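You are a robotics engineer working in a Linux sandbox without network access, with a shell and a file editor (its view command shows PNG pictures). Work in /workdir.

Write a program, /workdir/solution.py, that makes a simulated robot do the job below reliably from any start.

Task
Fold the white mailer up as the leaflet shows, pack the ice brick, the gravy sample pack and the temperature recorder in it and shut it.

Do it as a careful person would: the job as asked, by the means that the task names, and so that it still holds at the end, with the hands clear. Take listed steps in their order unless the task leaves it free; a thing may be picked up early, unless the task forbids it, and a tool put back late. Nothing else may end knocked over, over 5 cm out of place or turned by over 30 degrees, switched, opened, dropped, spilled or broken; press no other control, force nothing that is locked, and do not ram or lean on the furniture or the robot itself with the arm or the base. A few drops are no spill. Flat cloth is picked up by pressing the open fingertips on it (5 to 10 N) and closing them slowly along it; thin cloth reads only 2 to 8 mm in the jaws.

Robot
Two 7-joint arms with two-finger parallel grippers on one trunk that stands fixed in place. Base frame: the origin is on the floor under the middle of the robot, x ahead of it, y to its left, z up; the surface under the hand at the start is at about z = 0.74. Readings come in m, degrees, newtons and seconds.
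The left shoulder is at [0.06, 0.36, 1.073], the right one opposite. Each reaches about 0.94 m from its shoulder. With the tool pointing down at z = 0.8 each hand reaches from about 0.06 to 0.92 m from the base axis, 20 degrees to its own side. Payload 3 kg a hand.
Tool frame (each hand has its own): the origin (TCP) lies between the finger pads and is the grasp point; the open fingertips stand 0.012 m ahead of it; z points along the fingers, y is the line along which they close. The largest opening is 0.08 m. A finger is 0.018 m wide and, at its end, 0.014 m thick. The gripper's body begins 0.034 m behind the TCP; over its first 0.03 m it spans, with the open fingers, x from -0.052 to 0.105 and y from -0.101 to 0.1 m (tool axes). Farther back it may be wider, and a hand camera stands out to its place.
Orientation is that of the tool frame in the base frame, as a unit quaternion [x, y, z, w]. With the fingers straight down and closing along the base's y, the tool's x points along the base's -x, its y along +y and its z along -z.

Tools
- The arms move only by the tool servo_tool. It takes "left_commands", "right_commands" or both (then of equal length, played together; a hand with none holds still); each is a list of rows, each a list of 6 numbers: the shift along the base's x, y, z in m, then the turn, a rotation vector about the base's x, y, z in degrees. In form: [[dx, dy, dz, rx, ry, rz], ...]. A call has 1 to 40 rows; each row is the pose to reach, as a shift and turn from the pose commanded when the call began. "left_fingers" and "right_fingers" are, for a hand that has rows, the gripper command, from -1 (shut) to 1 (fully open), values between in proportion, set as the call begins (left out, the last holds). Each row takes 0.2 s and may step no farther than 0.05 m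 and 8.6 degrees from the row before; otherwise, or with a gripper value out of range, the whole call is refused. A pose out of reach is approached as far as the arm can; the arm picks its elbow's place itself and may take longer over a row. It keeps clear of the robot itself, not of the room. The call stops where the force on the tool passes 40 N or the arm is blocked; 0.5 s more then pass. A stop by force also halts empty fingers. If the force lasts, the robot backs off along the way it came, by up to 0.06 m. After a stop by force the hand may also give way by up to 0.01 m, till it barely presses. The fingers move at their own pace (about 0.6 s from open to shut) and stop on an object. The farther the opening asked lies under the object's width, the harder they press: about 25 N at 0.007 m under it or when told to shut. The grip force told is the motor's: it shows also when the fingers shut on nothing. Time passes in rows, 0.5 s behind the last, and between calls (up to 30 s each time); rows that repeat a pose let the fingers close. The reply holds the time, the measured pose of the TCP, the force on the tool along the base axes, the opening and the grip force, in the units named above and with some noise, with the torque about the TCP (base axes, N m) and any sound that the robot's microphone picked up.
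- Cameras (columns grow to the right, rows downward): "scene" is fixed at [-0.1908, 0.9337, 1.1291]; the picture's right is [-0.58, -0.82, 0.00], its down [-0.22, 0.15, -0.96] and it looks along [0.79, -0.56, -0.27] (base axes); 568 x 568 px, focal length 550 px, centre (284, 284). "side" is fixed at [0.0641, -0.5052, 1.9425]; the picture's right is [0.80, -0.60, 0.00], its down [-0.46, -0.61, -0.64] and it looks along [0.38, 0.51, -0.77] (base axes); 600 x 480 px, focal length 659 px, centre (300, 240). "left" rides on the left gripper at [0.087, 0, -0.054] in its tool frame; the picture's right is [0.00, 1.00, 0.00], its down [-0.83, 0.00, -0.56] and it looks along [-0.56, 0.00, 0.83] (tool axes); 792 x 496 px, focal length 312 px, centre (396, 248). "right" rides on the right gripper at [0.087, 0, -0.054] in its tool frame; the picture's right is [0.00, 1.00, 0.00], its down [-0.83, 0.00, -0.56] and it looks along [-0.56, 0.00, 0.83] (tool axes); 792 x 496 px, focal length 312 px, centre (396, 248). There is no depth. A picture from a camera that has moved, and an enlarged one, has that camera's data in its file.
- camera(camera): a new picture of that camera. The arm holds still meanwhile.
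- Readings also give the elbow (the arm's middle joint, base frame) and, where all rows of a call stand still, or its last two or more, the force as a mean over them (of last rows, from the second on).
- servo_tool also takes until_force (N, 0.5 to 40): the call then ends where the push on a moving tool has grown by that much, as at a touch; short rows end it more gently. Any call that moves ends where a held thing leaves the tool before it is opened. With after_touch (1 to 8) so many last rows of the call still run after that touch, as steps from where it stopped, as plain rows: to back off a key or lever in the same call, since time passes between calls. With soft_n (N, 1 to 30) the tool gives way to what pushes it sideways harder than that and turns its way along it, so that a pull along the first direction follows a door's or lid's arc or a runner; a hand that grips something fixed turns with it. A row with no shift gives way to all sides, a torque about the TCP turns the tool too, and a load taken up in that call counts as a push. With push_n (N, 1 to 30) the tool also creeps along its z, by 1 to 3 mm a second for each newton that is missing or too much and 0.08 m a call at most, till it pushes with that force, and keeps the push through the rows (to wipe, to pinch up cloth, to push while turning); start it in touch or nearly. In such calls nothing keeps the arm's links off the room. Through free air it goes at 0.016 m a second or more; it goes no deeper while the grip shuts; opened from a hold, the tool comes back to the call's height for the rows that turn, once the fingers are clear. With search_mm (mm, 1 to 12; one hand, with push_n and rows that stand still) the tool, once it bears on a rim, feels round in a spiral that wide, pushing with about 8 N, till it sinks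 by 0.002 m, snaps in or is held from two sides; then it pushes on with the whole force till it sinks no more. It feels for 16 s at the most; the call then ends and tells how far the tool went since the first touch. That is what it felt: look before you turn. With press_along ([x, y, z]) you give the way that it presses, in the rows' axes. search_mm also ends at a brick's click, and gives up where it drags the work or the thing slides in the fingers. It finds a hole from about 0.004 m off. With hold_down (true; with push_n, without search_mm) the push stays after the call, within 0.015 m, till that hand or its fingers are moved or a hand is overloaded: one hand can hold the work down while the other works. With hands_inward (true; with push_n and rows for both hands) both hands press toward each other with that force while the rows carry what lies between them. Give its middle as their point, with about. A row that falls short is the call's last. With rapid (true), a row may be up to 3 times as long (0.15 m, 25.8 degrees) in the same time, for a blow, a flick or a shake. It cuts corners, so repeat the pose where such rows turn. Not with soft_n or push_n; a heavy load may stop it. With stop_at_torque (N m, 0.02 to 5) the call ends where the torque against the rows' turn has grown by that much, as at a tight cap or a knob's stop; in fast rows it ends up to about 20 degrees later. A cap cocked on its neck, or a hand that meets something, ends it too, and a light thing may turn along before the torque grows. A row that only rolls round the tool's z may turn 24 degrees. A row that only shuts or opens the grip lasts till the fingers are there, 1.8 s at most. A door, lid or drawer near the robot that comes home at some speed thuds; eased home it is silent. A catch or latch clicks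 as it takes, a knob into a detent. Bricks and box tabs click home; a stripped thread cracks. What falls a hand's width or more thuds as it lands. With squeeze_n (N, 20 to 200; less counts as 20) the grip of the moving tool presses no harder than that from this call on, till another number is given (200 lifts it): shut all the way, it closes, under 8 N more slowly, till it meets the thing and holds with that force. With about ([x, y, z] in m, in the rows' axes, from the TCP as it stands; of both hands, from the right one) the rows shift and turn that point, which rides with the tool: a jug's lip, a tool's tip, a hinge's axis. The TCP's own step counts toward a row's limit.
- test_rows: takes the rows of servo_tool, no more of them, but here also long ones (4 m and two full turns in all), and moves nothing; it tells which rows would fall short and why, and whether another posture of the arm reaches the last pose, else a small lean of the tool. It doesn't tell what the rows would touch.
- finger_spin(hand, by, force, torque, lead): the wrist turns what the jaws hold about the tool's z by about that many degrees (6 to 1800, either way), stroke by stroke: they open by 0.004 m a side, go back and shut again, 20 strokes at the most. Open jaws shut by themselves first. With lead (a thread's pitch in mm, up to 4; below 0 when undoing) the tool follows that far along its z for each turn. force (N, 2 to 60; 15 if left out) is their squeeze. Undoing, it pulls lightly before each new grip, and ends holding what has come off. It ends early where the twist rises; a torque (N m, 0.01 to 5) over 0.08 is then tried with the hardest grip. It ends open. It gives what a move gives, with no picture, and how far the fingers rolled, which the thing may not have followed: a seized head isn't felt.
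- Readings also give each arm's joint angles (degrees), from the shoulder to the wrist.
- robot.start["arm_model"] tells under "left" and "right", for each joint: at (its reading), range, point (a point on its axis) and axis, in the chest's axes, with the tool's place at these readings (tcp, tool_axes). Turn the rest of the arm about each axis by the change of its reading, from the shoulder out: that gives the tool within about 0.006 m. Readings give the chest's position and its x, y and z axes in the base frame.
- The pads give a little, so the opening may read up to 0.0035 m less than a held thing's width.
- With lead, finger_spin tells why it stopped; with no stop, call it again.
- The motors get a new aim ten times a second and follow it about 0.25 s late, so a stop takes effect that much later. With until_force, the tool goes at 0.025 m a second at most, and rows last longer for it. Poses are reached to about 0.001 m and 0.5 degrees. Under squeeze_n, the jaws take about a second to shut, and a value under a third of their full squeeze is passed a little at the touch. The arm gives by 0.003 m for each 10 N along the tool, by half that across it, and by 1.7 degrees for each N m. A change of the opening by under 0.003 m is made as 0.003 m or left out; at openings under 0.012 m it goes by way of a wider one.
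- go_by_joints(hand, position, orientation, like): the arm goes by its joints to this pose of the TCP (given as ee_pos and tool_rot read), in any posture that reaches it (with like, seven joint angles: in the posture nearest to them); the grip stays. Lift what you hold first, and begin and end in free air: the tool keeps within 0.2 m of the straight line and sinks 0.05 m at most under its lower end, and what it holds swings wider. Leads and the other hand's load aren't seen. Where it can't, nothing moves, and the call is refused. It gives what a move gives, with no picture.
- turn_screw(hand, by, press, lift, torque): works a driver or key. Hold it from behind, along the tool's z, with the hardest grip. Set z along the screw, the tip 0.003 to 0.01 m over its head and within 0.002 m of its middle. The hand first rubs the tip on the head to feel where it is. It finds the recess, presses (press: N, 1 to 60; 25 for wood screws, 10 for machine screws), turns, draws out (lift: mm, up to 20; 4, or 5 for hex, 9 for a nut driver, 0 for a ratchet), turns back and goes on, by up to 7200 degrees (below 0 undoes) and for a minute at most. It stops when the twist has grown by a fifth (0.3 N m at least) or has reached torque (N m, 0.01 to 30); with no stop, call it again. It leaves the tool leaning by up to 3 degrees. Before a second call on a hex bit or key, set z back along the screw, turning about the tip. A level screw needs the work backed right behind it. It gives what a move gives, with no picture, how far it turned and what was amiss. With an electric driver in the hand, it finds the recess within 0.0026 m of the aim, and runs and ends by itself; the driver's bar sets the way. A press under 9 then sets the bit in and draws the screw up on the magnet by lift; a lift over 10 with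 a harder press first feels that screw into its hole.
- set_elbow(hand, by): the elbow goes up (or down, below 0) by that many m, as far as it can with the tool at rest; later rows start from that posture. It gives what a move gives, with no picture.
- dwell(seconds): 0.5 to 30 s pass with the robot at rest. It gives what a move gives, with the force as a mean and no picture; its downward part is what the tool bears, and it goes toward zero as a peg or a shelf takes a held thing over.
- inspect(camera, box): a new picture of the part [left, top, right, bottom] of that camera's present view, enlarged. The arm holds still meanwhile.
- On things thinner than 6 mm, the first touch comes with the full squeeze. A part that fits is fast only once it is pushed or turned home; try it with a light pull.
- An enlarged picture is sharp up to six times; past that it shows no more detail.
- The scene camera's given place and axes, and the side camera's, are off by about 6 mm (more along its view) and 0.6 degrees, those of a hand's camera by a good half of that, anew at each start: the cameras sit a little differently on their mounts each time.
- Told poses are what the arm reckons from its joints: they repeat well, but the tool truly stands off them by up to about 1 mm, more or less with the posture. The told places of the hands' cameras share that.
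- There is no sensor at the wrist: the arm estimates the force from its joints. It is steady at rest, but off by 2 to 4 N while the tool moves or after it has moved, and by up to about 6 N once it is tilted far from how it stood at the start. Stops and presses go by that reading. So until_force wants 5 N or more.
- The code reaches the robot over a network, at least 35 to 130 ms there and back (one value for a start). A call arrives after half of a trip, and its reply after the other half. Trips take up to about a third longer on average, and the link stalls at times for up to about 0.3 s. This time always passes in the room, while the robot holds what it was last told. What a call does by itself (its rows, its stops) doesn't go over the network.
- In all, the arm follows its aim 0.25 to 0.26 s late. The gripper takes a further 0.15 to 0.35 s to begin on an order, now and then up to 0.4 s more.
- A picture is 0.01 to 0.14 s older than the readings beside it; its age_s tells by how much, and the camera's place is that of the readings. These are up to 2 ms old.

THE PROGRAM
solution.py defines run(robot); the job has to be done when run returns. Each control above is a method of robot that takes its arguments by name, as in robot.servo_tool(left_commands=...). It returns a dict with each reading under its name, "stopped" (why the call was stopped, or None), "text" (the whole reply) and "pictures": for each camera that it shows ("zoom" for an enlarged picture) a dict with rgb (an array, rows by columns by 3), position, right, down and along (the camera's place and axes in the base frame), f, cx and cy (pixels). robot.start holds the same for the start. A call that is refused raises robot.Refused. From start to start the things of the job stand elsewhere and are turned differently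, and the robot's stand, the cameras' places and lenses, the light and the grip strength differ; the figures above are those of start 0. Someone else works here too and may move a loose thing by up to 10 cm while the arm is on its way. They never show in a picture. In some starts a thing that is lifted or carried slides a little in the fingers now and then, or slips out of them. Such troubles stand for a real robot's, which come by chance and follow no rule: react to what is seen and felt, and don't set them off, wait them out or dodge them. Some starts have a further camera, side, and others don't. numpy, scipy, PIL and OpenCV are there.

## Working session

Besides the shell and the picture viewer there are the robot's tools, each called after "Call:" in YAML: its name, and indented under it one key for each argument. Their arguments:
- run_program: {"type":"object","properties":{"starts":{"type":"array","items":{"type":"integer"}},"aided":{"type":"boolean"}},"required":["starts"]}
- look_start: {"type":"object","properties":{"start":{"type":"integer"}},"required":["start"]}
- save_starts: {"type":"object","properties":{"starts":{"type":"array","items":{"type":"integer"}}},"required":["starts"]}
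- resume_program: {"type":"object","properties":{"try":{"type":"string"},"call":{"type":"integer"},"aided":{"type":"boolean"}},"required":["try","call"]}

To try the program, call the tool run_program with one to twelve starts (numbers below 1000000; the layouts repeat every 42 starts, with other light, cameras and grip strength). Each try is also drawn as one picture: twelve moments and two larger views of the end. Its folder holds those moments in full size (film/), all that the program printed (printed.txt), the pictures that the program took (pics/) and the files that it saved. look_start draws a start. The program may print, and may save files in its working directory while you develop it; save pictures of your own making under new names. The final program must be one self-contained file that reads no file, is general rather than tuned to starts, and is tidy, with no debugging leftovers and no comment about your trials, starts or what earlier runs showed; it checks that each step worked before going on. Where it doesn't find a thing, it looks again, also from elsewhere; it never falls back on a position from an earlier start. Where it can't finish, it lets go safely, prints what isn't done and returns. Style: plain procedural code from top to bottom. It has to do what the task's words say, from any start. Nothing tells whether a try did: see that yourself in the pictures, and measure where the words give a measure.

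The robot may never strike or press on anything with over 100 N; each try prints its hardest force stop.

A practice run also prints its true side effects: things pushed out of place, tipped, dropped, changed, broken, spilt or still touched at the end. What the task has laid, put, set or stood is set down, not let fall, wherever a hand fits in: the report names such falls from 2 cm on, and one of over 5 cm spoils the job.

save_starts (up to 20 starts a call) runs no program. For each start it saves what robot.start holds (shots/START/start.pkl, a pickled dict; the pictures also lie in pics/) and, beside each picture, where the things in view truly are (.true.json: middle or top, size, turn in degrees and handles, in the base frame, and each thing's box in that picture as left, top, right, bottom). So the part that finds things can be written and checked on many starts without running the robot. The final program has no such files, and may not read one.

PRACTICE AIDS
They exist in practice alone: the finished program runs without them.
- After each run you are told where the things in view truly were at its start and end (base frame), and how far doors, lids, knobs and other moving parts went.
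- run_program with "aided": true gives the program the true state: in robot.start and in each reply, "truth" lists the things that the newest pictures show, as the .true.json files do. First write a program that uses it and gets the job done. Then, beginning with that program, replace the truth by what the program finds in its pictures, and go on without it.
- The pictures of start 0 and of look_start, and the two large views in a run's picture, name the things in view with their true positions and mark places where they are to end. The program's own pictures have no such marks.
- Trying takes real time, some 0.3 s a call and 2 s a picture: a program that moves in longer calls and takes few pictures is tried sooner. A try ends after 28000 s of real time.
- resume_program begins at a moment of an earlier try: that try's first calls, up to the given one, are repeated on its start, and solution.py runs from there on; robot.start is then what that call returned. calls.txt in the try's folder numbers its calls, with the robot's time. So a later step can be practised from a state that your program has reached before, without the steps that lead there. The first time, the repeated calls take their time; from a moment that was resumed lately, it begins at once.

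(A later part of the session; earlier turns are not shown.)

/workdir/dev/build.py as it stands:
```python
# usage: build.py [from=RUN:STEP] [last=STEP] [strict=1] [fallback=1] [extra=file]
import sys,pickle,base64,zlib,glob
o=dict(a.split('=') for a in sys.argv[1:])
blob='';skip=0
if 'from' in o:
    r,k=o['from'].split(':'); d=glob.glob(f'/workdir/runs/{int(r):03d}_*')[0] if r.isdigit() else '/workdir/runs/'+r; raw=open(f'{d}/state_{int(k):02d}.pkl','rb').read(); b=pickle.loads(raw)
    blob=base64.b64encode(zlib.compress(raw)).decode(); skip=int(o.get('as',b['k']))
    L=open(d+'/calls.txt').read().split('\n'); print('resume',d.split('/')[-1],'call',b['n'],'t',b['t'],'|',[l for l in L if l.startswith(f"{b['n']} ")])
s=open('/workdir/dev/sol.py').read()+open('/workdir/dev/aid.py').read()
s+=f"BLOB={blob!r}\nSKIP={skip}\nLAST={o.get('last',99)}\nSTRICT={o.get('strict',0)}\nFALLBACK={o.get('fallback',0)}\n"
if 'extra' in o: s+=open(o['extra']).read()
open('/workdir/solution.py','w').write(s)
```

```bash
cd /workdir && sed -n 650,692p dev/sol.py; echo ...; sed -n 865,1285p dev/sol.py; echo ...; sed -n 1560,1616p dev/sol.py
```

```text
        S.place, S.folds, S.unsure = best.place, best.folds, set()
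    return best.score > 0.58


def above(hand):
    """A lookout over the mailer, on the hand's own side of it."""
    turn = np.clip(S.place[2], -65, 0) if hand == RIGHT else 0
    x, y = S.place[:2] + turned((10, 175 * SIGN[hand]), turn)
    return V(min(x, S.leaflet[0] - 140), y, TABLE + 300, turn - 90 * SIGN[hand], 0, 0)


def beside(hand):
    """A lookout beside the mailer for a hand that works level."""
    return pose(hand, 0, 262 * SIGN[hand], 190, -90 * SIGN[hand], 76, 90 * SIGN[hand])


def look(hand, lookout=None):
    """Measures the mailer's place and its unsure creases, if need be from further lookouts. Returns the picture."""
    if S.job[OTHER[hand]] is None:
        go_home(OTHER[hand])
    high = above(hand) + V(0, 40 * SIGN[hand], 90, 0, 0, 0)
    for q in (above(hand) if lookout is None else lookout, high, high + V(-130, -60 * SIGN[hand], 0, 60 * SIGN[hand], 0, 0)):
        with suppress(OutOfReach):
            visit(hand, q, 80)
            if q[2] > TABLE + 250:
                mind_posture(hand)
        view = take_picture(hand)
        if fit_mailer(view):
            if S.job[OTHER[hand]] == 'front':
                update_grip(OTHER[hand])
            return view
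    raise Setback('the mailer is not to be made out')


def check_unmoved(hand):
    """Makes sure, from where the hand is, that the mailer still lies where it was last seen."""
    place = S.place
    if not fit_mailer(take_picture(hand)) or np.abs(S.place - place).max() > 7:
        raise Setback('the mailer has moved')
    S.place = place


def calibrate(views):
...
    jaws(RIGHT, min(SIZE[name][1] + 12, 80))
    S.job[RIGHT], S.items[name] = None, V(*(q[:2] + OFF_CENTRE * unit(q[3])), q[3])
    go(RIGHT, S.pose[RIGHT] + V(0, 0, 70, 0, 0, 0), step=20)


def work_edge():
    """The y up to which the blank and the hands sweep the table."""
    places = route(S.place, off_leaflet(CREASE_PLACE)) + route(off_leaflet(CREASE_PLACE), push_place())
    return min(-205, min(rim_points(place, S.folds)[0][:, 1].min() for place in places) - 15)


def in_the_way(name, edge):
    return item_corners(name, S.items[name])[:, 1].max() > edge or grasp_pose(name)[4:].any()


def move_aside(name, edge):
    """Lays an item, lengthwise, on a free spot near the table's right edge."""
    y = max(S.table_corner[1] + 40, edge - 45)
    xs = np.arange(max(S.table_corner[0] + 75, 380), 790, 10)
    if S.job[RIGHT] != name:
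        pick(name)
    room = [min([135] + [np.linalg.norm(item[:2] - (x, y)) for item in S.items.values()]) for x in xs]
    x = xs[np.argmax(room - 0.01 * xs)]
    # The item rolls upright between the pads, but keeps the hand's lean about the line along which they close.
    pitch = turned(S.pose[RIGHT][4:], -S.pose[RIGHT][3])[1]
    go(RIGHT, V(x, y, S.pose[RIGHT][2], 0, 0, pitch), step=30)
    set_down()
    S.aside.add(name)
    return True


def clear_table():
    edge = work_edge()
    go_home(LEFT)
    for name in SIZE:
        if name not in S.items:
            find_item(name)
    for name in sorted(SIZE, key=lambda n: S.items[n][1]):
        if name not in S.aside and in_the_way(name, edge):
            achieve(move_aside, None, name, edge)
    return True


def pack(name):
    """Brings an item over the right wall and lowers it along the lid, as deep as the hand goes in."""
    x, y = BERTH[name][:2] - (OFF_CENTRE, 0)
    if name not in S.items:
        with suppress(Setback):
            find_item(name)
    if name not in S.items or in_mailer(S.items[name])[1] > -228:       # by the wall the hand has no room
        stand_tray(min(S.place[1] + 110, 250))
    pick(name)
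    if S.pose[RIGHT][4:].any():
        move_aside(name, -205)
        pick(name)
    go(RIGHT, pose(RIGHT, x - 24, -290, S.pose[RIGHT][2] - TABLE, 180), step=30)
    check_held(name)
    go(RIGHT, [pose(RIGHT, x + dx, b, 112, 180) for dx, b in ((-24, -275), (-24, -165), (-4, -125), (-4, y))], step=30)
    check_held(name)
    go(RIGHT, pose(RIGHT, x, y, 106, 180), step=8)
    depth = max(39, BERTH[name][2] + SIZE[name][2] - 9 + TIP + 1)
    for _ in range(3):
        if go(RIGHT, pose(RIGHT, x, y, depth, 180), step=5, until_force=8):
            break
    if S.pose[RIGHT][2] + 9 - TIP > TABLE + WALL - 4:
        raise Setback(f'the {name} does not go in')
    if name == ICE:         # only against the back wall does it leave room for the tuck flap
        go(RIGHT, S.pose[RIGHT] + offset(5, 0), step=1.5, rest=2)
    check_held(name)
    jaws(RIGHT, SIZE[name][1] + 9)
    S.job[RIGHT] = None
    S.berthed.add(name)
    go(RIGHT, [S.pose[RIGHT] + offset(-5, 0, 5), raised(S.pose[RIGHT] + offset(-15, 0), 130)], step=20)
    go(RIGHT, pose(RIGHT, -20, -275, 150, 180))


def is_packed(name):
    """Whether the item's colour shows inside the walls, and none of it over them. The gravy pack may lie label down."""
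    view = look(RIGHT, pose(RIGHT, -15, -20, 290, -90))
    rows, columns = np.nonzero(item_colours(view, name)[0])
    points = np.abs(turned(on_level(view, np.c_[columns, rows], BERTH[name][2] + SIZE[name][2]) - S.place[:2], -S.place[2]))
    inside, near = (points < (62, 92)).all(1).sum(), (points < (90, 110)).all(1).sum()
    return inside > 0.9 * near if near > 150 else name == GRAVY and name in S.berthed


# ---------------------------------------------------------------- holding and moving the mailer

def front_grip(hand, fold=88.0, flip=0.0, lift=0.7, push=0.0):
    """The pose of the hand that pinches the front wall, with that wall folded and the floor flipped up about the back crease."""
    dx, y, height, twist = S.grip
    direction = 180 - flip - fold
    x, z = V(HALF_FLOOR, HALF_CARD) + (2 * HALF_FLOOR - push) * unit(180 - flip) + height * unit(direction)
    return pose(hand, x + dx, y, z + lift, 90 * SIGN[hand] + twist, 90 - direction, 0)


def update_grip(hand):
    """Notes how the mailer, as last seen, sits in the hand."""
    miss = S.pose[hand] - front_grip(hand)
    S.grip = S.grip + V(*turned(miss[:2], -S.place[2]), 0, wrap(miss[3]))


def pinches_card(hand):
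    return 1.2 < opening(hand) < 5


def pinch_front(hand):
    """Takes the front wall near the hand's own end of it, from the other hand if that has it, and stands it upright."""
    other, k = OTHER[hand], SIGN[hand]
    taking_over = S.job[other] == 'front'
    if not taking_over:
        look(hand)
    fold = 88 if taking_over else np.clip(S.folds['front'] + 16, 60, 88)
    # A wall that leans more than the hand is caught farther from its crease.
    grip, S.grip = S.grip, V(0, FRONT_GRIP * k, 58.5 - 0.28 * (fold - S.folds['front']), 0)
    q = front_grip(hand, fold, lift=0)
    inward = offset(0, -16 * k * taking_over)       # takes the camera down inside a raised side wall
    over = q + V(*rotation(q).apply([0, 0, -45]), 0, 0, 0) + inward
    if taking_over:
        go(hand, raised(over, 200) + offset(-20, 90 * k))
    travel(hand, over, 40 if taking_over else 80, 130 if taking_over else 170)
    go(hand, [q + inward, q], step=12)
    jaws(hand, 0)
    if not pinches_card(hand):
        S.grip = grip
        raise Setback('the fingers missed the front wall')
    S.job[hand] = 'front'
    S.grip[2] += measured(hand)[2] - q[2]
    if taking_over:
        release_front(other)
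        go_home(other)
    go(hand, front_grip(hand, lift=0), step=4)
    go(hand, front_grip(hand, lift=-2), step=0.7, rest=3)
    S.grip[2] = measured(hand)[2] - TABLE - HALF_CARD
    go(hand, front_grip(hand))
    S.folds['front'] = 88
    S.unsure = S.unsure - {'front'} | {'back'}


def release_front(*hands):
    """Lets go of the front wall. A dip toward the crease wipes off card that clings to a pad."""
    for hand in hands:
        if S.job[hand] == 'front':
            if S.job[OTHER[hand]] is None:
                go_home(OTHER[hand])
            S.job[hand] = None
            jaws(hand, 40 if S.locked or S.job[OTHER[hand]] else 80)
            if S.job[OTHER[hand]] != 'front':
                expect(front=88 if S.locked else 62)
                go(hand, S.pose[hand] + V(*rotation(S.pose[hand]).apply([0, 0, 8]), 0, 0, 0), step=2, rest=2)
            go(hand, S.pose[hand] + offset(0, 0, 110), step=25)


def off_leaflet(place, more=()):
    """The place, shifted as far as the mailer and some more points of its frame need to clear the leaflet's stand."""
    points = np.r_[rim_points(place, S.folds)[0][:, :2], place[:2] + turned(np.reshape(more, (-1, 2)), place[2])]
    return place - V(1, 1, 0) * max((points - S.leaflet).min(1).max() + 20, 0)


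def push_place():
    return off_leaflet(PUSH_PLACE, [(0, 330), (100, 250), (-100, 250)])


def side_place(hand):
    """Where a hand works on its side of the mailer. The left one needs room in front of the leaflet."""
    x, y, turn = SIDE_PLACE[hand]
    return V(min(x, S.leaflet[0] - 218) if hand == LEFT else x, y, turn)


def route(start, goal):
    count = int(max(abs(goal[2] - start[2]) / 6, np.linalg.norm(goal[:2] - start[:2]) / 25)) + 2
    return [off_leaflet(place) for place in np.linspace(start, goal, count)]


def carry(hand, goal):
    """Drags the mailer to a place by its front wall, which is lifted a little."""
    way = [front_grip(hand, lift=8)]
    for place in route(S.place, goal):
        S.place = place
        way.append(front_grip(hand, lift=8))
    expect(back=S.folds['back'])
    go(hand, way, step=25, turn=6)
    if abs(elbow_error(hand)) <= 75:
        mind_posture(hand)
    go(hand, front_grip(hand), step=4)


def hold_front(hand, goal):
    """Has a hand pinch the front wall at its own end, with the mailer at the goal."""
    other = OTHER[hand]
    for _ in range(6):
        if S.job[hand] != 'front':
            pinch_front(hand)
        if np.linalg.norm(S.place[:2] - goal[:2]) > 12 or abs(S.place[2] - goal[2]) > 3:
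            go_home(other)
            carry(hand, goal)
        sound = pinches_card(hand) and abs(elbow_error(hand)) < 40
        if sound and S.unsure:
            look(other)
        if not sound or abs(S.grip[1] - FRONT_GRIP * SIGN[hand]) > 12 or abs(S.grip[0]) > 5:
            release_front(hand)
        elif np.linalg.norm(S.place[:2] - goal[:2]) <= 12 and abs(S.place[2] - goal[2]) <= 3:
            return
    raise Setback('the mailer does not stay in the fingers')


def hold_side(hand):
    """Has a hand pinch its side wall near the front."""
    if S.job[hand] != 'side':
        def grip(z, out):
            return pose(hand, -44, (95 + out) * SIGN[hand], z, 180)

        release_side(OTHER[hand])
        look(hand)
        go(hand, grip(300, 120))
        go(hand, [grip(130, 120), grip(100, 18)], 60)
        go(hand, [grip(56, 18), grip(56, 0)], step=12)
        jaws(hand, 0)
        S.job[hand] = 'side'
        if not 7 < opening(hand) < 12:
            raise Setback('the fingers missed the side wall')


def release_side(hand):
    if S.job[hand] == 'side':
        S.job[hand], k = None, SIGN[hand]
        jaws(hand, 60)
        go(hand, [S.pose[hand] + offset(x, y * k, z) for x, y, z in ((0, 18, 0), (0, 18, 45), (-40, 60, 60), (-40, 170, 110))], step=25)
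        visit(hand, above(hand))


# ---------------------------------------------------------------- front and back wall

def front_edge(hand, fold, depth, lean, over, y=0.0, radial=True):
    """The fingertips' inner edge that deep under the front wall's edge, and pushed `over` past it toward the crease."""
    c, s = unit(fold)
    r, z = V(68.8 * c + HALF_CARD * s, HALF_CARD + 68.8 * s - HALF_CARD * c) - over * (V(c, s) if radial else V(1, 0))
    r, z = V(r, z) - depth * V(np.sin(np.radians(lean)), 1)
    # A slight lean to the side lets a single corner slide on the table.
    return pose(hand, -HALF_FLOOR - r, y, z + 0.7, 180, np.hypot(lean, 1.2), 180 + np.degrees(np.arctan2(1.2, lean)), (-9, 0, TIP))


def front_face(hand, fold, lean, y):
    c, s = unit(fold)
    return pose(hand, -HALF_FLOOR - 55.8 * c - HALF_CARD * s, y, HALF_CARD + 55.8 * s - HALF_CARD * c, 180, lean, 180, (-9, 0, TIP))


def push_nearer():
    """Pushes the flat blank toward the right arm by the edge of its left front ear."""
    def at(y, z=1.2):
        return pose(LEFT, -88, y + 14, z, 180, at=(0, 0, TIP))

    go_home(RIGHT)
    travel(LEFT, at(160, 5), 0, rest=1)
    go(LEFT, at(160), step=1.2, rest=1)
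    go(LEFT, at(90), step=4, rest=1)
    go(LEFT, [at(94, 10), at(94, 60)], step=10)
    S.place, S.out_of_reach = S.place + V(*offset(15, -50)[:2], 9), set()


def front_plans():
    """The ways to raise the front wall: the hand that lifts and its lean, and the X, camera side and lean of the other."""
    backhand, forehand, left_lifts = (RIGHT, 25, 38, 180, 38), (RIGHT, 30, 28, 0, 21), (LEFT, 15, 28, 0, 21)
    plans = ([left_lifts, backhand] if S.place[2] < -38 else [backhand, forehand, left_lifts] if S.place[2] < 50
             else [forehand, backhand, left_lifts])
    return [plan for plan in plans if plan not in S.out_of_reach] or plans


def feasible(worker, most, x, camera, holder_lean):
    return (can_reach(OTHER[worker], [pose(OTHER[worker], x, 0, 15, camera, holder_lean, 0)])
            and can_reach(worker, [front_edge(worker, 0, 0, 1.2, -7), front_face(worker, 110, most, 0)]))


def raise_front():
    for pushes in range(4):
        look(RIGHT)
        plan = next((plan for plan in front_plans() if feasible(*plan)), None)
        if plan or pushes == 3 or S.place[2] > 30 or np.linalg.norm(S.place[:2] - SHOULDER[RIGHT]) < 740:
            break
        push_nearer()
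    plan = plan or front_plans()[0]
    try:
        lift_front(*plan)
    except OutOfReach:
        S.out_of_reach.add(plan)
        raise


def curl_front(hand):
    """Feels for the table and the front wall's edge, and lifts that by friction, so that it stays a little way up."""
    def edge(fold, depth, over):
        return front_edge(hand, fold, depth, 1.2, over) + V(0, 0, table, 0, 0, 0)

    table = 0.0
    go(hand, edge(0, -5, -7), 40, step=10, rest=1)
    go(hand, edge(0, 1.6, -7), step=1.2, rest=2)
    felt = (measured(hand) - edge(0, 0, -7))[2]
    for over, guess in ((6.3, 0), (7.3, 0.7), (8.3, -1.5)):
        table = felt if felt > -1.2 else guess      # beyond the table the fingers feel nothing, and may catch on its edge
        go(hand, [edge(0, 0, -7), edge(0, 0.4, -7), edge(0, 0.4, 5)], step=1.5, rest=1)
        S.place = S.place + offset(np.clip(in_mailer(measured(hand))[0] - in_mailer(edge(0, 0, 0))[0], -3, 3), 0)[:3]
        go(hand, [edge(a, 0.4 + 0.02 * a, over + 0.02 * a) for a in (0, 0, 1.2, 2.5, 4, 6.5, 9, 12, 15, 18, 21, 24, 27)], rest=5)
        held_up = np.linalg.norm((measured(hand) - S.pose[hand])[:3]) > 3
        go(hand, edge(26, 0.7, -20), step=4)
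        if held_up:
            return max(table, -0.5)
        go(hand, edge(0, -4, -9), step=10)
    raise Setback('the front wall slips off the fingers')


def lift_front(worker, most, x, camera, holder_lean):
    """One hand holds the floor down. The other starts the front wall, then gets under it and folds it over."""
    def edge(fold, depth, over):
        return front_edge(worker, fold, depth, lean(fold), over, y, False) + V(0, 0, table, 0, 0, 0)

    def lean(fold):
        return 1.2 + most * np.interp(fold, (start, 70, 110), (0, 0.7, 1))

    holder = OTHER[worker]
    ready, high = raised(front_edge(worker, 0, 0, 1.2, -30), 50), pose(holder, x + 60, 0, 160, camera, holder_lean, 0)
    under_forearm = [ready + offset(0, -260, 150), ready + offset(0, -180), ready]
    way_in = under_forearm if camera == 180 else [raised(ready, 250), ready]
    y = 48 * SIGN[worker] if camera == 180 else 0      # passes the holding hand's camera
    go_home(worker)
    with suppress(OutOfReach):
        go(holder, high)
    press(holder, x, 0, camera, holder_lean, 0, 29, preload=7)
    go(worker, way_in, 80, rest=1)
    check_unmoved(worker)
    start, table = S.folds['front'], 0.0
    expect(front=62)
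    if start < 5:
        start, table = 6, curl_front(worker)
    go(worker, edge(start, 0, -25) + offset(0, 0, 15), 40, step=15)
    go(worker, [edge(start, 1.7, -9), edge(start, 5.7, -6)], step=3)
    way = [edge(start, 5.7, over) for over in np.linspace(-5, 4, 6)]
    way += [edge(a, np.interp(a, (40, 70), (5.7, 13)), np.interp(a, (40, 70), (4, 0))) for a in np.linspace(start, 70, 17)]
    go(worker, way + [front_face(worker, a, lean(a), y) for a in range(75, 111, 5)], rest=2)
    dwell(6)
    go(worker, [front_face(worker, a, lean(a), y) for a in range(110, 60, -10)])
    go(worker, ready, step=15)
    go(worker, way_in[::-1] + [HOME[worker]])
    unpress(holder)
    with suppress(OutOfReach):
        go(holder, high)
    go_home(holder)
    go_home(worker)


def front_is_up():
    look(RIGHT)
    return S.folds['front'] > 45


def crease_back():
    """With the lid held down, flips the floor up by its front wall; laid back, the floor raises the back wall."""
    def flipped(flip):
        return front_grip(LEFT, np.interp(flip, (0, 15, 30, 45, 60, 75, 90, 100), (102, 97, 85, 70, 55, 38, 23, 15)), flip, 0,
                          np.interp(flip, (0, 15, 45, 90), (0, 1.5, 2, 1.5)))

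    if np.linalg.norm(spot(-75, FRONT_GRIP, 0)[:2] - SHOULDER[LEFT]) < 410:       # too near for the left wrist
        hold_front(RIGHT, off_leaflet(CREASE_PLACE))
        release_front(RIGHT)
    hold_front(LEFT, off_leaflet(CREASE_PLACE))
    press(RIGHT, 225, 0, -50, 22, -50, 26, preload=2)
    expect(back=58, lid=0)
    flips = np.linspace(0, 100, 21)
    with suppress(Setback):         # however far the floor got, it is laid down again
        go(LEFT, [front_grip(LEFT, fold) for fold in (93, 98, 102)] + [flipped(a) for a in flips], step=10, turn=5, rest=2)
        dwell(6)
    if not pinches_card(LEFT):
        raise Setback('the front wall slipped out of the fingers')
    flip = min(flips, key=lambda a: np.linalg.norm((flipped(a) - S.pose[LEFT])[:3]))
    go(LEFT, [flipped(a) for a in np.arange(flip, min(flip, 65) - 1, -5)], step=15, rest=2)
    unpress(RIGHT)
    go(RIGHT, [S.pose[RIGHT] + offset(80, -60, 40), HOME[RIGHT]])
    down = [a for a in (*range(60, 9, -5), 6, 3, 1.5, 0) if a <= flip]
    go(LEFT, [front_grip(LEFT, np.interp(a, (0, 65), (88, 50)), a) for a in down], step=15, rest=2)


def back_is_creased():
    look(RIGHT)
    return S.folds['back'] > 25


def fold_back():
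    """With a side wall held down, pushes the back wall over till its ears give way, and holds it there."""
    def pushing(fold):
        q = pose(RIGHT, 0, 0, 0, 180, 90 - np.clip(fold - 63, 2, 84), 0)
        return touching(q, 'back', HALF_FLOOR + np.interp(fold, (65, 118), (165, 56)), 40, {'back': fold}, 50)

    hold_front(LEFT, push_place())
    go_home(RIGHT)
    go(LEFT, [front_grip(LEFT, fold) for fold in (95, 102, 108)], rest=2)
    dwell(5)
    go(LEFT, [front_grip(LEFT, fold) for fold in (95, 86, 78, 72)])
    release_front(LEFT)
    press(LEFT, 0, 205, 90, 15, 90, 20, height=230)
    expect(back=S.folds['back'])
    look(RIGHT)
    start = min(S.folds['back'] - 6, 80)
    depth = 22.5 + 4 * min(S.back_pushes, 2)
    S.back_pushes += 1
    expect(**{'back': 91, 'lid': 0, 'left back ear': -24, 'right back ear': -24})
    go(RIGHT, raised(pushing(start) + offset(75, -170), 250), 50)
    go(RIGHT, [pushing(start) + offset(75, -30, 30), pushing(start) + offset(30, 0), pushing(start)], step=25)
    go(RIGHT, [pushing(a) for a in np.linspace(start, 138, 19)], step=12, rest=1)
    go(RIGHT, pushing(138) + offset(-0.3 * depth, 0, -depth), step=1.5, rest=3)
    dwell(15)
    go(RIGHT, [pushing(a) for a in np.linspace(138, 75, 10)], step=12)
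    go(RIGHT, [S.pose[RIGHT] + offset(70, 0), S.pose[RIGHT] + offset(70, -120, 130)], step=25)
    unpress(LEFT)
    go_home(LEFT)


def back_is_up():
    look(RIGHT)
    return S.folds['back'] > 83


# ---------------------------------------------------------------- ears and side walls

...
    view = look(RIGHT)
    return S.lid_gap < 1 and S.folds['lid'] > 80 and stray_card(view) < 400


# ---------------------------------------------------------------- the job

def achieve(act, check, *arguments):
    """Does a step till its check passes, five times at the most. A step without a check tells by itself."""
    for _ in range(5):
        for part in (act, check):
            try:
                if part and part(*arguments):
                    return
            except Setback as setback:
                print(f'Setback: {setback}')
                withdraw()
    raise Failure('five attempts failed')


def begin(robot):
    vars(S).update(
        robot=robot, reply=robot.start, pose=dict(HOME), job=dict.fromkeys(HANDS), clicks=0,
        mount={hand: np.zeros(6) for hand in HANDS}, brown={}, leaflet=None, table_corner=None, items={}, aside=set(),
        place=V(510, 200, 0), folds=dict.fromkeys(PANELS, 0.0), unsure=set(), grip=None, locked=set(), bound=set(),
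        easing=[V(0, 0, 30)], out_of_reach=set(), back_pushes=0, berthed=set(), lid_gap=np.inf)
    S.pose = {hand: measured(hand) for hand in HANDS}


def job_steps():
    steps = [('finding the things', survey, None),
             ('making room', clear_table, None),
             ('the front wall', raise_front, front_is_up),
             ('the back crease', crease_back, back_is_creased),
             ('the back wall', fold_back, back_is_up)]
    steps += [(f'the {hand} ears', fold_ears, ears_are_in, hand) for hand in (RIGHT, LEFT)]
    steps += [(f'the {hand} outer wall', raise_side, side_is_up, hand) for hand in (LEFT, RIGHT)]
    steps += [(f'the {hand} inner wall', roll_side, side_is_locked, hand) for hand in (RIGHT, LEFT)]
    steps += [('standing the tray for packing', stand_tray, None)]
    steps += [(f'packing the {name}', pack, is_packed, name) for name in SIZE]
    return steps + [('settling the contents', settle_contents, None),
                    ('the tuck flap', fold_tuck, tuck_is_folded),
                    ('the right wing', fold_wing, wing_is_folded, RIGHT),
                    ('the left wing', fold_wing, wing_is_folded, LEFT),
                    ('shutting the lid', shut_lid, lid_is_shut)]


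def run(robot):
    begin(robot)
    steps = job_steps()
    try:
        while steps:
            achieve(*steps[0][1:])
            steps.pop(0)
        print('The mailer is folded, packed and shut.')
    except (Failure, robot.Refused) as reason:
        print(f'Stopped: {reason}. Not done: {", ".join(step[0] for step in steps)}.')
    withdraw()
```

```bash
cd /workdir && cat runs/093_start34/calls.txt | cut -c1-170 | sed -n 1,110p
```

```text
1 3.2 s servo_tool
2 3.3 s camera
3 14.4 s servo_tool
4 14.5 s camera
5 17.9 s servo_tool
6 17.9 s camera
7 19.3 s servo_tool
8 20.6 s go_by_joints
9 21.8 s go_by_joints
10 24.4 s servo_tool
11 24.4 s camera
12 27.2 s servo_tool
13 27.3 s camera
14 37.8 s servo_tool
15 37.8 s camera
16 39.2 s servo_tool
17 41.0 s servo_tool
18 43.1 s servo_tool
19 44.3 s servo_tool
20 46.6 s servo_tool
21 48.6 s servo_tool
22 50.6 s servo_tool
23 51.9 s servo_tool
24 54.3 s servo_tool
25 54.3 s camera
26 55.5 s servo_tool
27 57.3 s servo_tool
28 59.2 s servo_tool
29 60.4 s servo_tool
30 62.7 s servo_tool
31 65.0 s servo_tool
32 66.8 s servo_tool
33 68.2 s servo_tool
34 71.5 s servo_tool
35 71.6 s camera
36 72.8 s servo_tool
37 74.6 s servo_tool
38 76.7 s servo_tool
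39 77.9 s servo_tool
40 80.6 s servo_tool
41 83.0 s servo_tool
42 85.0 s servo_tool
43 86.3 s servo_tool
44 91.1 s servo_tool
45 92.1 s go_by_joints
46 92.1 s camera
47 92.5 s test_rows
48 92.5 s test_rows
49 92.5 s test_rows
50 92.6 s test_rows
51 92.6 s test_rows
52 92.7 s test_rows
53 96.8 s servo_tool
54 98.2 s go_by_joints
55 99.5 s go_by_joints
56 105.0 s servo_tool
57 106.6 s servo_tool
58 110.9 s servo_tool
59 112.7 s servo_tool
60 116.3 s servo_tool
61 117.2 s go_by_joints
62 120.7 s servo_tool
63 122.2 s go_by_joints
64 123.7 s go_by_joints
65 123.8 s camera
66 124.1 s test_rows
67 124.2 s test_rows
68 127.7 s servo_tool
69 129.1 s go_by_joints
70 130.3 s go_by_joints
71 132.8 s servo_tool
72 136.4 s servo_tool
73 137.9 s servo_tool
74 140.1 s servo_tool
75 142.3 s servo_tool
76 150.1 s servo_tool
77 151.6 s servo_tool
78 154.0 s servo_tool
79 155.1 s servo_tool
80 159.4 s servo_tool
81 160.9 s go_by_joints
82 162.2 s go_by_joints
83 163.2 s go_by_joints
84 165.8 s servo_tool
85 170.1 s servo_tool
86 171.0 s go_by_joints
87 174.6 s servo_tool
88 176.2 s go_by_joints
89 177.7 s go_by_joints
90 177.8 s camera
91 179.2 s servo_tool
92 179.2 s camera
93 179.6 s test_rows
94 179.6 s test_rows
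95 183.2 s servo_tool
96 184.5 s go_by_joints
97 185.7 s go_by_joints
98 189.3 s servo_tool
99 192.2 s servo_tool
100 193.8 s servo_tool
101 195.9 s servo_tool
102 198.1 s servo_tool
103 201.8 s servo_tool
104 203.4 s servo_tool
105 204.3 s servo_tool
106 208.1 s servo_tool
107 209.0 s go_by_joints
108 211.6 s servo_tool
109 216.7 s servo_tool
110 220.3 s servo_tool
```

View /workdir/runs/093_start34/film.png

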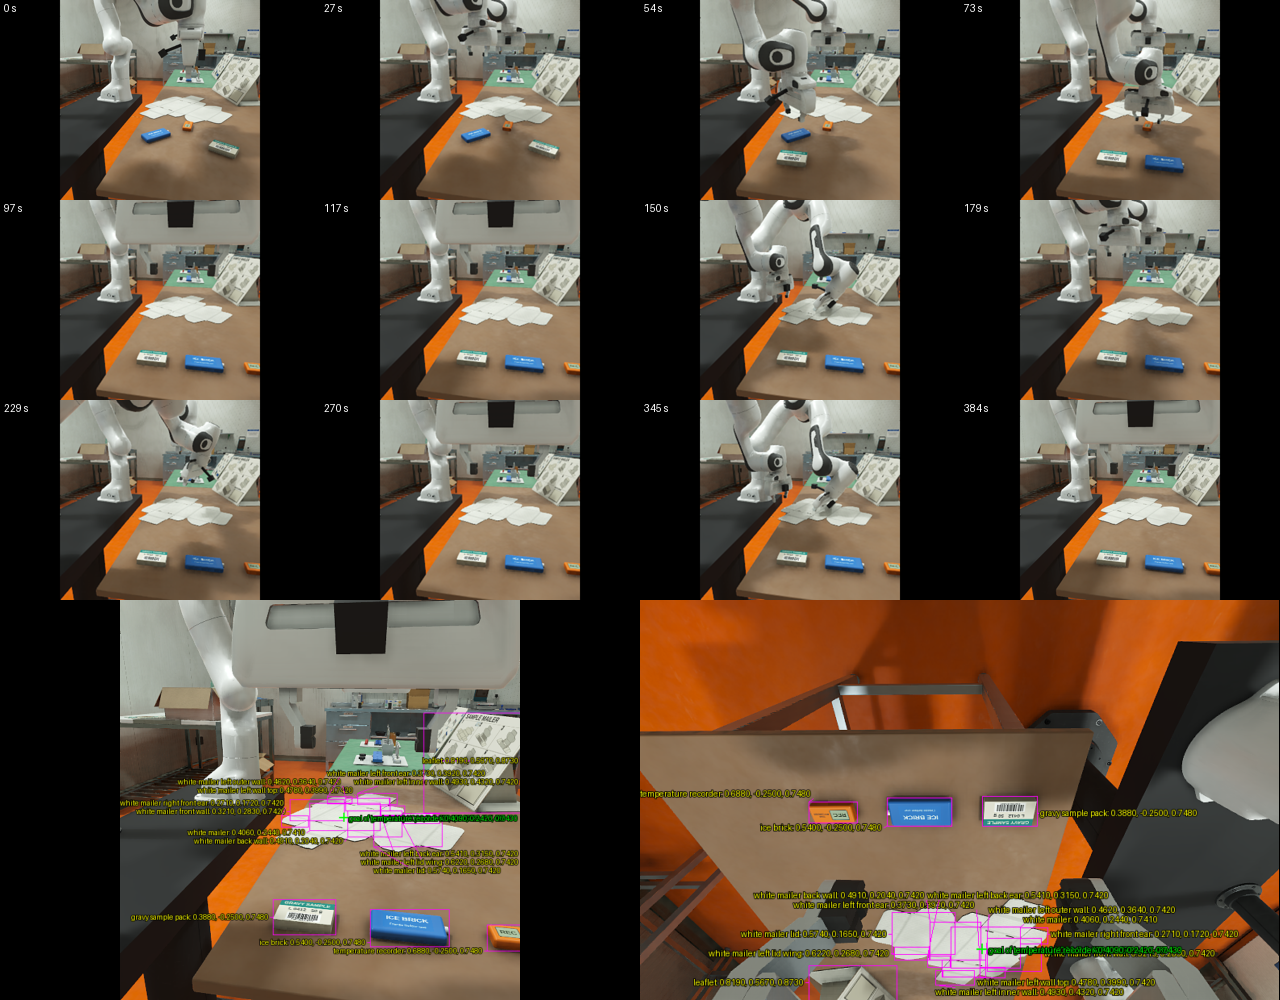

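```bash
cd /workdir && python3 dev/build.py last=2 && cat dev/seg.sh && sed -n 1,200p dev/dry2.py
```

```text
#!/bin/bash
# seg.sh RUN_startN fromcall tocall
awk -v a=$2 -v b=$3 '{ if (match($0,/^ #[0-9]+/)) n=substr($0,3,RLENGTH-2)+0; if (n>=a && n<=b) print }' /workdir/runs/$1/log.txt | grep -v ' camer ' | sed -E 's/ tilt0//; s/ moved\[[^]]*\]//; s/stopped in //; s/ servo / /; s/<[a-z_]+:[0-9]+//; s/the force on the tool //; s/ \(the readings.*//; s/approached as far as the arm can: //' | cut -c1-${W:-170}
# offline dry run of dev/sol.py: reach, arm-arm, hand-hand, table
import sys,json,pickle; sys.path.insert(0,'/workdir/dev')
import numpy as np
from dry import parts,samples,handhand,armarm,Refused,sdf
from kin import fk,ik
from scipy.spatial.transform import Rotation as Rot
import sol
from sol import S,V,HANDS,LEFT,RIGHT,SIZE,wrap
np.set_printoptions(precision=0,suppress=True,linewidth=200)
def where():
    f=sys._getframe(2); o=[]
    while f and f.f_code.co_name not in('achieve','run'):
        if f.f_code.co_name not in('move','go','note','jaws','visit','travel','dwell','<genexpr>'): o.append(f'{f.f_code.co_name}:{f.f_lineno}')
        f=f.f_back
    return '<'.join(o)
CP={}
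def cardpts():
    import cv2
    axes,orig=sol.panel_frames(S.place,S.folds); o={}
    for i,(n,(*_,poly)) in enumerate(sol.PANELS.items()):
        if n not in CP:
            poly=np.array(poly,float); e=[a+(b-a)*t for a,b in zip(poly,np.roll(poly,1,0)) for t in np.linspace(0,1,int(np.linalg.norm(a-b)/8)+2)]
            g=[(x,y) for x in np.arange(poly[:,0].min(),poly[:,0].max(),12) for y in np.arange(poly[:,1].min(),poly[:,1].max(),12) if cv2.pointPolygonTest(poly.astype(np.float32),(x,y),False)>0]
            CP[n]=np.c_[np.array(e+g),np.zeros(len(e)+len(g))]
        o[n]=CP[n]@axes[i].T+orig[i]
    return o
class Dry:
    Refused=Refused
    def __init__(s,n):
        s.start=st=pickle.load(open(f'/workdir/shots/{n}/start.pkl','rb'))
        s.q={h:np.array(st[h+'_joint angles']) for h in HANDS}; s.p={h:np.array(st[h+'_ee_pos']) for h in HANDS}; s.R={h:Rot.from_quat(st[h+'_tool_rot']) for h in HANDS}; s.g={h:80 for h in HANDS}
        s.T={}
        for c in('scene','left','right'):
            for t in json.load(open(f'/workdir/shots/{n}/pics/000_{c}.true.json'))['things']: s.T[t['name']]=t
        s.n=0; s.t=0; s.REP={}
    def rep(s,text=''):
        r={'text':text,'stopped':None,'pictures':s.start['pictures']}
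        for h in HANDS: r.update({h+'_ee_pos':s.p[h],h+'_tool_rot':s.R[h].as_quat(),h+'_contact_force':[0,0,0],h+'_finger_gap':s.g[h]/1000,h+'_elbow':[0,0,1.4],h+'_joint angles':list(s.q[h])})
        return r
    def dwell(s,seconds): s.t+=seconds; return s.rep()
    def set_elbow(s,hand,by):
        for _ in range(12):
            q=s.q[hand].copy(); d=np.clip(q[2]-(0 if abs(q[2])<90 else 160*np.sign(q[2])),-8,8); q[2]-=d; q[0]+=d*.7
            q,e=ik(hand,s.p[hand],s.R[hand],q,iters=30)
            if e<1e-3: s.q[hand]=q
        return s.rep()
    def go_by_joints(s,hand,position,orientation,like):
        q,e=ik(hand,s.p[hand],s.R[hand],like)
        if e>1e-3: raise Refused()
        s.q[hand]=q; return s.rep()
    def hand(s,h): return (s.p[h]*1000,s.R[h].as_matrix(),s.g[h])
    def test_rows(s,**k):
        h=[h for h in HANDS if h+'_commands' in k][0]; q=s.q[h]; p,R=s.p[h],s.R[h]; bad=False
        for r in k[h+'_commands']:
            p1,R1=s.p[h]+r[:3],Rot.from_rotvec(r[3:],degrees=True)*s.R[h]; d=(R1*R.inv()).as_rotvec()
            for t in np.linspace(0,1,7)[1:]: q,e=ik(h,p+(p1-p)*t,Rot.from_rotvec(d*t)*R,q,iters=30)
            bad|=e>1e-3; p,R=p1,R1
        return {'text':'would fall short' if bad else 'ok'}
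    def servo_tool(s,**k):
        s.n+=1; hs=[h for h in HANDS if h+'_commands' in k]; p0=dict(s.p); R0=dict(s.R); W={}; w=where()
        def note(key,v,t):
            if key not in W or v<W[key][0]: W[key]=(v,t)
        for h in HANDS:
            if h+'_fingers' in k:
                s.g[h]=g=(k[h+'_fingers']+1)*40
                if g==0 and 'pinch_front' in w or 'fold_tuck' in w and g==0 and 'hold_side' not in w: s.g[h]=2.5
                if g==0 and('hold_side' in w or 'roll_side' in w and 'nudge' not in w and 'pinch' not in w): s.g[h]=9.2
                if 'pick' in w and g<50: s.g[h]=g+7
        N=len(k[hs[0]+'_commands']); s.t+=N*.2+.6
        assert 1<=N<=40 and all(len(k[h+'_commands'])==N for h in hs),w
        transit=not any(x in w for x in('carry','crease_back','raise_side','roll_side','swing_ear','fold_','shut_lid','lift_front','nudge','press')) or 'look' in w.split('<')[0] or 'pinch' in w or 'hold_side' in w or 'release' in w
        for i in range(N):
            for h in hs:
                r=k[h+'_commands'][i]; p=p0[h]+r[:3]; R=Rot.from_rotvec(r[3:],degrees=True)*R0[h]
                if np.linalg.norm(p-s.p[h])>.05 or np.degrees((R*s.R[h].inv()).magnitude())>8.6: note('STEP',-1,f'row {i} {np.degrees((R*s.R[h].inv()).magnitude()):.1f}')
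                s.p[h],s.R[h]=p,R
            if i%2 and i<N-1: continue
            for h in hs:
                s.q[h],e=ik(h,s.p[h],s.R[h],s.q[h],iters=30)
                if e>1e-3: note(h+' reach',-e*1000,f'row {i}/{N} {s.q[h].round()}')
                if abs(s.q[h][5])<12 and VERB: note(h+' j6',abs(s.q[h][5]),f'row {i} {s.q[h].round()}')
                p,R,g=s.hand(h); P=parts(g,sol.SIGN[h])
                for n,pts in samples(P).items():
                    w_=pts@R.T+p; z=w_[:,2].min()-740
                    if z<6 and not n.startswith(('tip','fin')): note(h+' table',z,n)
                    d=leafd(w_)
                    if d<LM: note(h+' leaflet',d,n)
                from arm import caps,NAMES
                from dry import G,CFG
                for c_,r_,n in zip(caps(h,s.q[h],G,*CFG[h]),G[:6],NAMES):
                    d=leafd(np.linspace(*c_,5))-r_
                    if d<LM: note(h+' leaflet',d,n)
                if transit and p[2]<740+330:
                    for n,pts in cardpts().items():
                        for kk,d in sdf(P,(pts-p)@R).items():
                            if d<5 and not(kk.startswith(('tip','fin')) and(n=='front' or 'side' in w or 'press' in w)): note(h+' card',d-1.5,kk+'/'+n+f' row {i}/{N}')
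            d,t=armarm(s.q['left'],s.q['right'])
            if d<8: note('arm',d,t+f' row {i}/{N} {s.q[LEFT].round()} {s.q[RIGHT].round()}')
            if np.linalg.norm(s.p['left']-s.p['right'])<.27:
                d,t=handhand(s.hand('left'),s.hand('right'))
                if d<8: note('hand',d,t+f' row {i}/{N}')
        if W:
            D=s.REP.setdefault(w,{})
            for a,b in W.items():
                if a not in D or b[0]<D[a][0]: D[a]=b
        if TRACE and any(t in w.split('<')[0] for t in TRACE): print(w,s.q[LEFT].round(),s.q[RIGHT].round())
        if 'curl_front' in w and N==18: r=s.rep(); r[hs[0]+'_ee_pos']=s.p[hs[0]]+[0,0,.005]; return r
        txt='heard: click, click' if 'roll_side' in w and N==11 else ''
        return s.rep(txt)
LM=25; LEAFLET=(800,330)
def leafd(w):
    z=w[:,2]-740; x=w[:,0]-LEAFLET[0]-8; y=w[:,1]-LEAFLET[1]-8
    q=np.c_[(0.55*z-x)/1.14,-y,z-265]
    return (np.linalg.norm(np.maximum(q,0),axis=1)+np.minimum(q.max(1),0)).min()
CARD=0; VERB=0; TRACE=()
NREP=7
def one(n,last=99,place=None):
    r=Dry(n); tp=lambda t,o=0:V(t['centre'][0]*1000,t['centre'][1]*1000,wrap(t['yaw']+o))
    first=[True]
    def fit_mailer(view,*a):
        if first[0]: S.place=tp(r.T['white mailer'],90) if place is None else V(*place); first[0]=False
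        S.unsure=set(); return True
    def table(view): S.table_corner=V(380,-330); S.leaflet=V(*LEAFLET)
    sol.fit_mailer=fit_mailer; sol.take_picture=lambda h:None; sol.measure_table=table; sol.calibrate=lambda v:True
    sol.fit_item=lambda v,k:S.items[k] if k in S.items else tp(r.T[k])
    def is_packed(k): sol.look(RIGHT,sol.pose(RIGHT,-15,-20,290,-90)); return True
    sol.is_packed=is_packed; sol.stray_card=lambda v:0
    sol.begin(r); steps=sol.job_steps()
    out=[]
    try:
        for st in steps[:last+1]: sol.achieve(*st[1:])
        sol.withdraw()
    except sol.Failure as e: out.append(f'FAIL {st[0]}')
    out+= [f'  {w} '+'; '.join(f'{a} {b[0]:.0f} {b[1]}' for a,b in W.items()) for w,W in r.REP.items() if CARD or not all('card' in a for a in W)][:NREP]
    return f'start {n} {tp(r.T["white mailer"],90) if place is None else place} calls {r.n} t {r.t:.0f}\n'+'\n'.join(out)
def job(a): return one(*a)
if __name__=='__main__':
    from multiprocessing import Pool
    last=int(sys.argv[1])
    import os; exec(os.environ.get('SET',''))
    for o in Pool(2,maxtasksperchild=1).imap(job,[(int(n),last) for n in sys.argv[2:]]): print(o,flush=True)
```

Call:
run_program:
  starts: [34,41]

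```text
start 34: the program ran to its end; ended at 429 s after 233 calls; force stops 0; side effects: none; picture: runs/094_start34/film.png
truly, at the start (base frame, m): white mailer middle [0.421, 0.292, 0.741], turned -124.0 degrees; ice brick middle [0.374, -0.104, 0.748], turned 42.0 degrees; white mailer inside top [0.424, 0.29, 0.743], turned -124.0 degrees; gravy sample pack middle [0.61, -0.159, 0.748], turned -28.0 degrees; temperature recorder middle [0.491, -0.001, 0.748], turned 82.0 degrees; white mailer right lid wing middle [0.513, 0.095, 0.741], turned to 0.0 degrees (shut 90.0, open 0.0); white mailer back wall middle [0.499, 0.24, 0.741], turned to -0.0 degrees (shut 90.0, open 0.0); white mailer right back ear middle [0.431, 0.14, 0.741], turned to 0.0 degrees (shut 90.0, open 0.0); white mailer left back ear middle [0.565, 0.342, 0.741], turned to 0.0 degrees (shut 90.0, open 0.0); white mailer left outer wall middle [0.495, 0.403, 0.741], turned to -0.0 degrees (shut 90.0, open 0.0); white mailer lid middle [0.575, 0.189, 0.741], turned to -0.0 degrees (shut 90.0, open 0.0); white mailer left wall top middle [0.516, 0.434, 0.741], turned to 0.0 degrees (shut 90.0, open 0.0); white mailer front wall middle [0.343, 0.344, 0.741], turned to 0.0 degrees (shut 90.0, open 0.0); white mailer left lid wing middle [0.638, 0.283, 0.741], turned to 0.0 degrees (shut 90.0, open 0.0); white mailer right inner wall middle [0.306, 0.119, 0.741], turned to 0.0 degrees (shut 90.0, open 0.0); white mailer left front ear middle [0.412, 0.444, 0.741], turned to -0.0 degrees (shut 90.0, open 0.0)
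truly, at the end (base frame, m): white mailer middle [0.408, 0.244, 0.741], turned -115.0 degrees; ice brick middle [0.54, -0.25, 0.748], turned 0.0 degrees; white mailer inside top [0.412, 0.242, 0.743], turned -115.0 degrees; gravy sample pack middle [0.388, -0.25, 0.748], turned 0.0 degrees; temperature recorder middle [0.689, -0.249, 0.748], turned 0.0 degrees; white mailer left wall top middle [0.48, 0.399, 0.742], turned to -0.0 degrees (shut 90.0, open 0.0); white mailer left inner wall middle [0.495, 0.433, 0.742], turned to -0.0 degrees (shut 90.0, open 0.0); white mailer left outer wall middle [0.464, 0.364, 0.742], turned to 0.0 degrees (shut 90.0, open 0.0); white mailer left front ear middle [0.375, 0.392, 0.742], turned to 0.0 degrees (shut 90.0, open 0.0); white mailer left back ear middle [0.542, 0.315, 0.742], turned to 0.0 degrees (shut 90.0, open 0.0); white mailer front wall middle [0.323, 0.283, 0.742], turned to -0.0 degrees (shut 90.0, open 0.0); white mailer left lid wing middle [0.624, 0.268, 0.742], turned to 0.0 degrees (shut 90.0, open 0.0); white mailer back wall middle [0.493, 0.204, 0.742], turned to 0.0 degrees (shut 90.0, open 0.0); white mailer lid middle [0.576, 0.166, 0.742], turned to -0.0 degrees (shut 90.0, open 0.0); leaflet middle [0.819, 0.567, 0.873], turned -76.0 degrees; white mailer right front ear middle [0.273, 0.172, 0.742], turned to 0.0 degrees (shut 90.0, open 0.0)
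truly, parts that move: white mailer right lid wing turns from 90 (shut) to 0 (open) degrees: 0 at the start, 0 to 0 on the way, 0 at the end; white mailer back wall turns from 90 (shut) to 0 (open) degrees: -0 at the start, -0 to -0 on the way, 0 at the end; white mailer right back ear turns from 90 (shut) to 0 (open) degrees: 0 at the start, 0 to 0 on the way, 0 at the end; white mailer left back ear turns from 90 (shut) to 0 (open) degrees: 0 at the start, 0 to 0 on the way, 0 at the end; white mailer left outer wall turns from 90 (shut) to 0 (open) degrees: -0 at the start, -0 to -0 on the way, 0 at the end; white mailer lid turns from 90 (shut) to 0 (open) degrees: -0 at the start, -0 to -0 on the way, -0 at the end; white mailer left wall top turns from 90 (shut) to 0 (open) degrees: 0 at the start, 0 to 0 on the way, -0 at the end; white mailer front wall turns from 90 (shut) to 0 (open) degrees: 0 at the start, 0 to 0 on the way, -0 at the end
Setback: the ice brick is not in the fingers
Setback: the right hand cannot get there
Setback: the right hand cannot get there
Setback: the left hand cannot get there
Setback: the right hand cannot get there
Setback: the right hand cannot get there
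Stopped: five attempts failed. Not done: the front wall, the back crease, the back wall, the right ears, the left ears, the left outer wall, the right outer wall, the right inner wall, the left inner wall, standing the tray for packing, packing the ice brick, packing the gravy sample pack, packing the temperature recorder, settling the contents, the tuck flap, the right wing, the left wing, shutting the lid.

start 41: the program ran to its end; ended at 494 s after 276 calls; force stops 0; side effects: none; picture: runs/094_start41/film.png
truly, at the start (base frame, m): white mailer middle [0.39, 0.385, 0.741], turned -118.0 degrees; ice brick middle [0.313, 0.036, 0.748], turned -93.0 degrees; white mailer inside top [0.393, 0.383, 0.743], turned -118.0 degrees; gravy sample pack middle [0.531, -0.164, 0.748], turned 160.0 degrees; temperature recorder middle [0.512, 0.088, 0.748], turned 41.0 degrees; white mailer right lid wing middle [0.502, 0.199, 0.741], turned to 0.0 degrees (shut 90.0, open 0.0); white mailer front wall middle [0.307, 0.428, 0.741], turned to 0.0 degrees (shut 90.0, open 0.0); white mailer back wall middle [0.473, 0.341, 0.741], turned to -0.0 degrees (shut 90.0, open 0.0); white mailer right outer wall middle [0.328, 0.267, 0.741], turned to -0.0 degrees (shut 90.0, open 0.0); white mailer right back ear middle [0.415, 0.235, 0.741], turned to 0.0 degrees (shut 90.0, open 0.0); white mailer right front ear middle [0.252, 0.32, 0.741], turned to -0.0 degrees (shut 90.0, open 0.0); white mailer right wall top middle [0.311, 0.233, 0.741], turned to 0.0 degrees (shut 90.0, open 0.0); white mailer left outer wall middle [0.451, 0.503, 0.741], turned to -0.0 degrees (shut 90.0, open 0.0); white mailer tuck flap middle [0.632, 0.258, 0.741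], turned to -0.0 degrees (shut 90.0, open 0.0); white mailer left front ear middle [0.364, 0.535, 0.741], turned to -0.0 degrees (shut 90.0, open 0.0); white mailer left back ear middle [0.528, 0.45, 0.741], turned to 0.0 degrees (shut 90.0, open 0.0)
truly, at the end (base frame, m): white mailer middle [0.382, 0.287, 0.741], turned -100.0 degrees; ice brick middle [0.535, -0.25, 0.748], turned -180.0 degrees; white mailer inside top [0.386, 0.286, 0.743], turned -100.0 degrees; gravy sample pack middle [0.388, -0.25, 0.748], turned 180.0 degrees; temperature recorder middle [0.688, -0.25, 0.748], turned 0.0 degrees; white mailer left back ear middle [0.494, 0.39, 0.742], turned to 0.0 degrees (shut 90.0, open 0.0); white mailer left outer wall middle [0.405, 0.418, 0.742], turned to 0.1 degrees (shut 90.0, open 0.0); white mailer left wall top middle [0.412, 0.455, 0.742], turned to -0.0 degrees (shut 90.0, open 0.0); white mailer left inner wall middle [0.419, 0.492, 0.742], turned to -0.0 degrees (shut 90.0, open 0.0); white mailer left lid wing middle [0.585, 0.365, 0.742], turned to 0.0 degrees (shut 90.0, open 0.0); white mailer back wall middle [0.474, 0.27, 0.742], turned to 0.0 degrees (shut 90.0, open 0.0); white mailer left front ear middle [0.313, 0.422, 0.742], turned to 0.0 degrees (shut 90.0, open 0.0); white mailer lid middle [0.565, 0.254, 0.742], turned to -0.0 degrees (shut 90.0, open 0.0); white mailer front wall middle [0.29, 0.303, 0.742], turned to 0.1 degrees (shut 90.0, open 0.0); white mailer tuck flap middle [0.651, 0.239, 0.742], turned to 0.0 degrees (shut 90.0, open 0.0); white mailer right back ear middle [0.451, 0.151, 0.742], turned to 0.0 degrees (shut 90.0, open 0.0)
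truly, parts that move: white mailer right lid wing turns from 90 (shut) to 0 (open) degrees: 0 at the start, 0 to 0 on the way, 0 at the end; white mailer front wall turns from 90 (shut) to 0 (open) degrees: 0 at the start, 0 to 0.1 on the way, 0.1 at the end; white mailer back wall turns from 90 (shut) to 0 (open) degrees: -0 at the start, -0 to -0 on the way, 0 at the end; white mailer right outer wall turns from 90 (shut) to 0 (open) degrees: -0 at the start, -0 to -0 on the way, 0 at the end; white mailer right back ear turns from 90 (shut) to 0 (open) degrees: 0 at the start, 0 to 0 on the way, 0 at the end; white mailer right front ear turns from 90 (shut) to 0 (open) degrees: -0 at the start, -0 to -0 on the way, 0 at the end; white mailer right wall top turns from 90 (shut) to 0 (open) degrees: 0 at the start, 0 to 0 on the way, -0 at the end; white mailer left outer wall turns from 90 (shut) to 0 (open) degrees: -0 at the start, -0 to 0.1 on the way, 0.1 at the end
Setback: stopped in row 3 (right hand): the held thing left the tool; the commanded pose is now the measured one
Setback: stopped in row 7 (right hand): the held thing left the tool; the commanded pose is now the measured one
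Setback: the fingers met something over the temperature recorder
Setback: the right hand cannot get there
Setback: the right hand cannot get there
Setback: the left hand cannot get there
Setback: the right hand cannot get there
Setback: the right hand cannot get there
Stopped: five attempts failed. Not done: the front wall, the back crease, the back wall, the right ears, the left ears, the left outer wall, the right outer wall, the right inner wall, the left inner wall, standing the tray for packing, packing the ice brick, packing the gravy sample pack, packing the temperature recorder, settling the contents, the tuck flap, the right wing, the left wing, shutting the lid.
```

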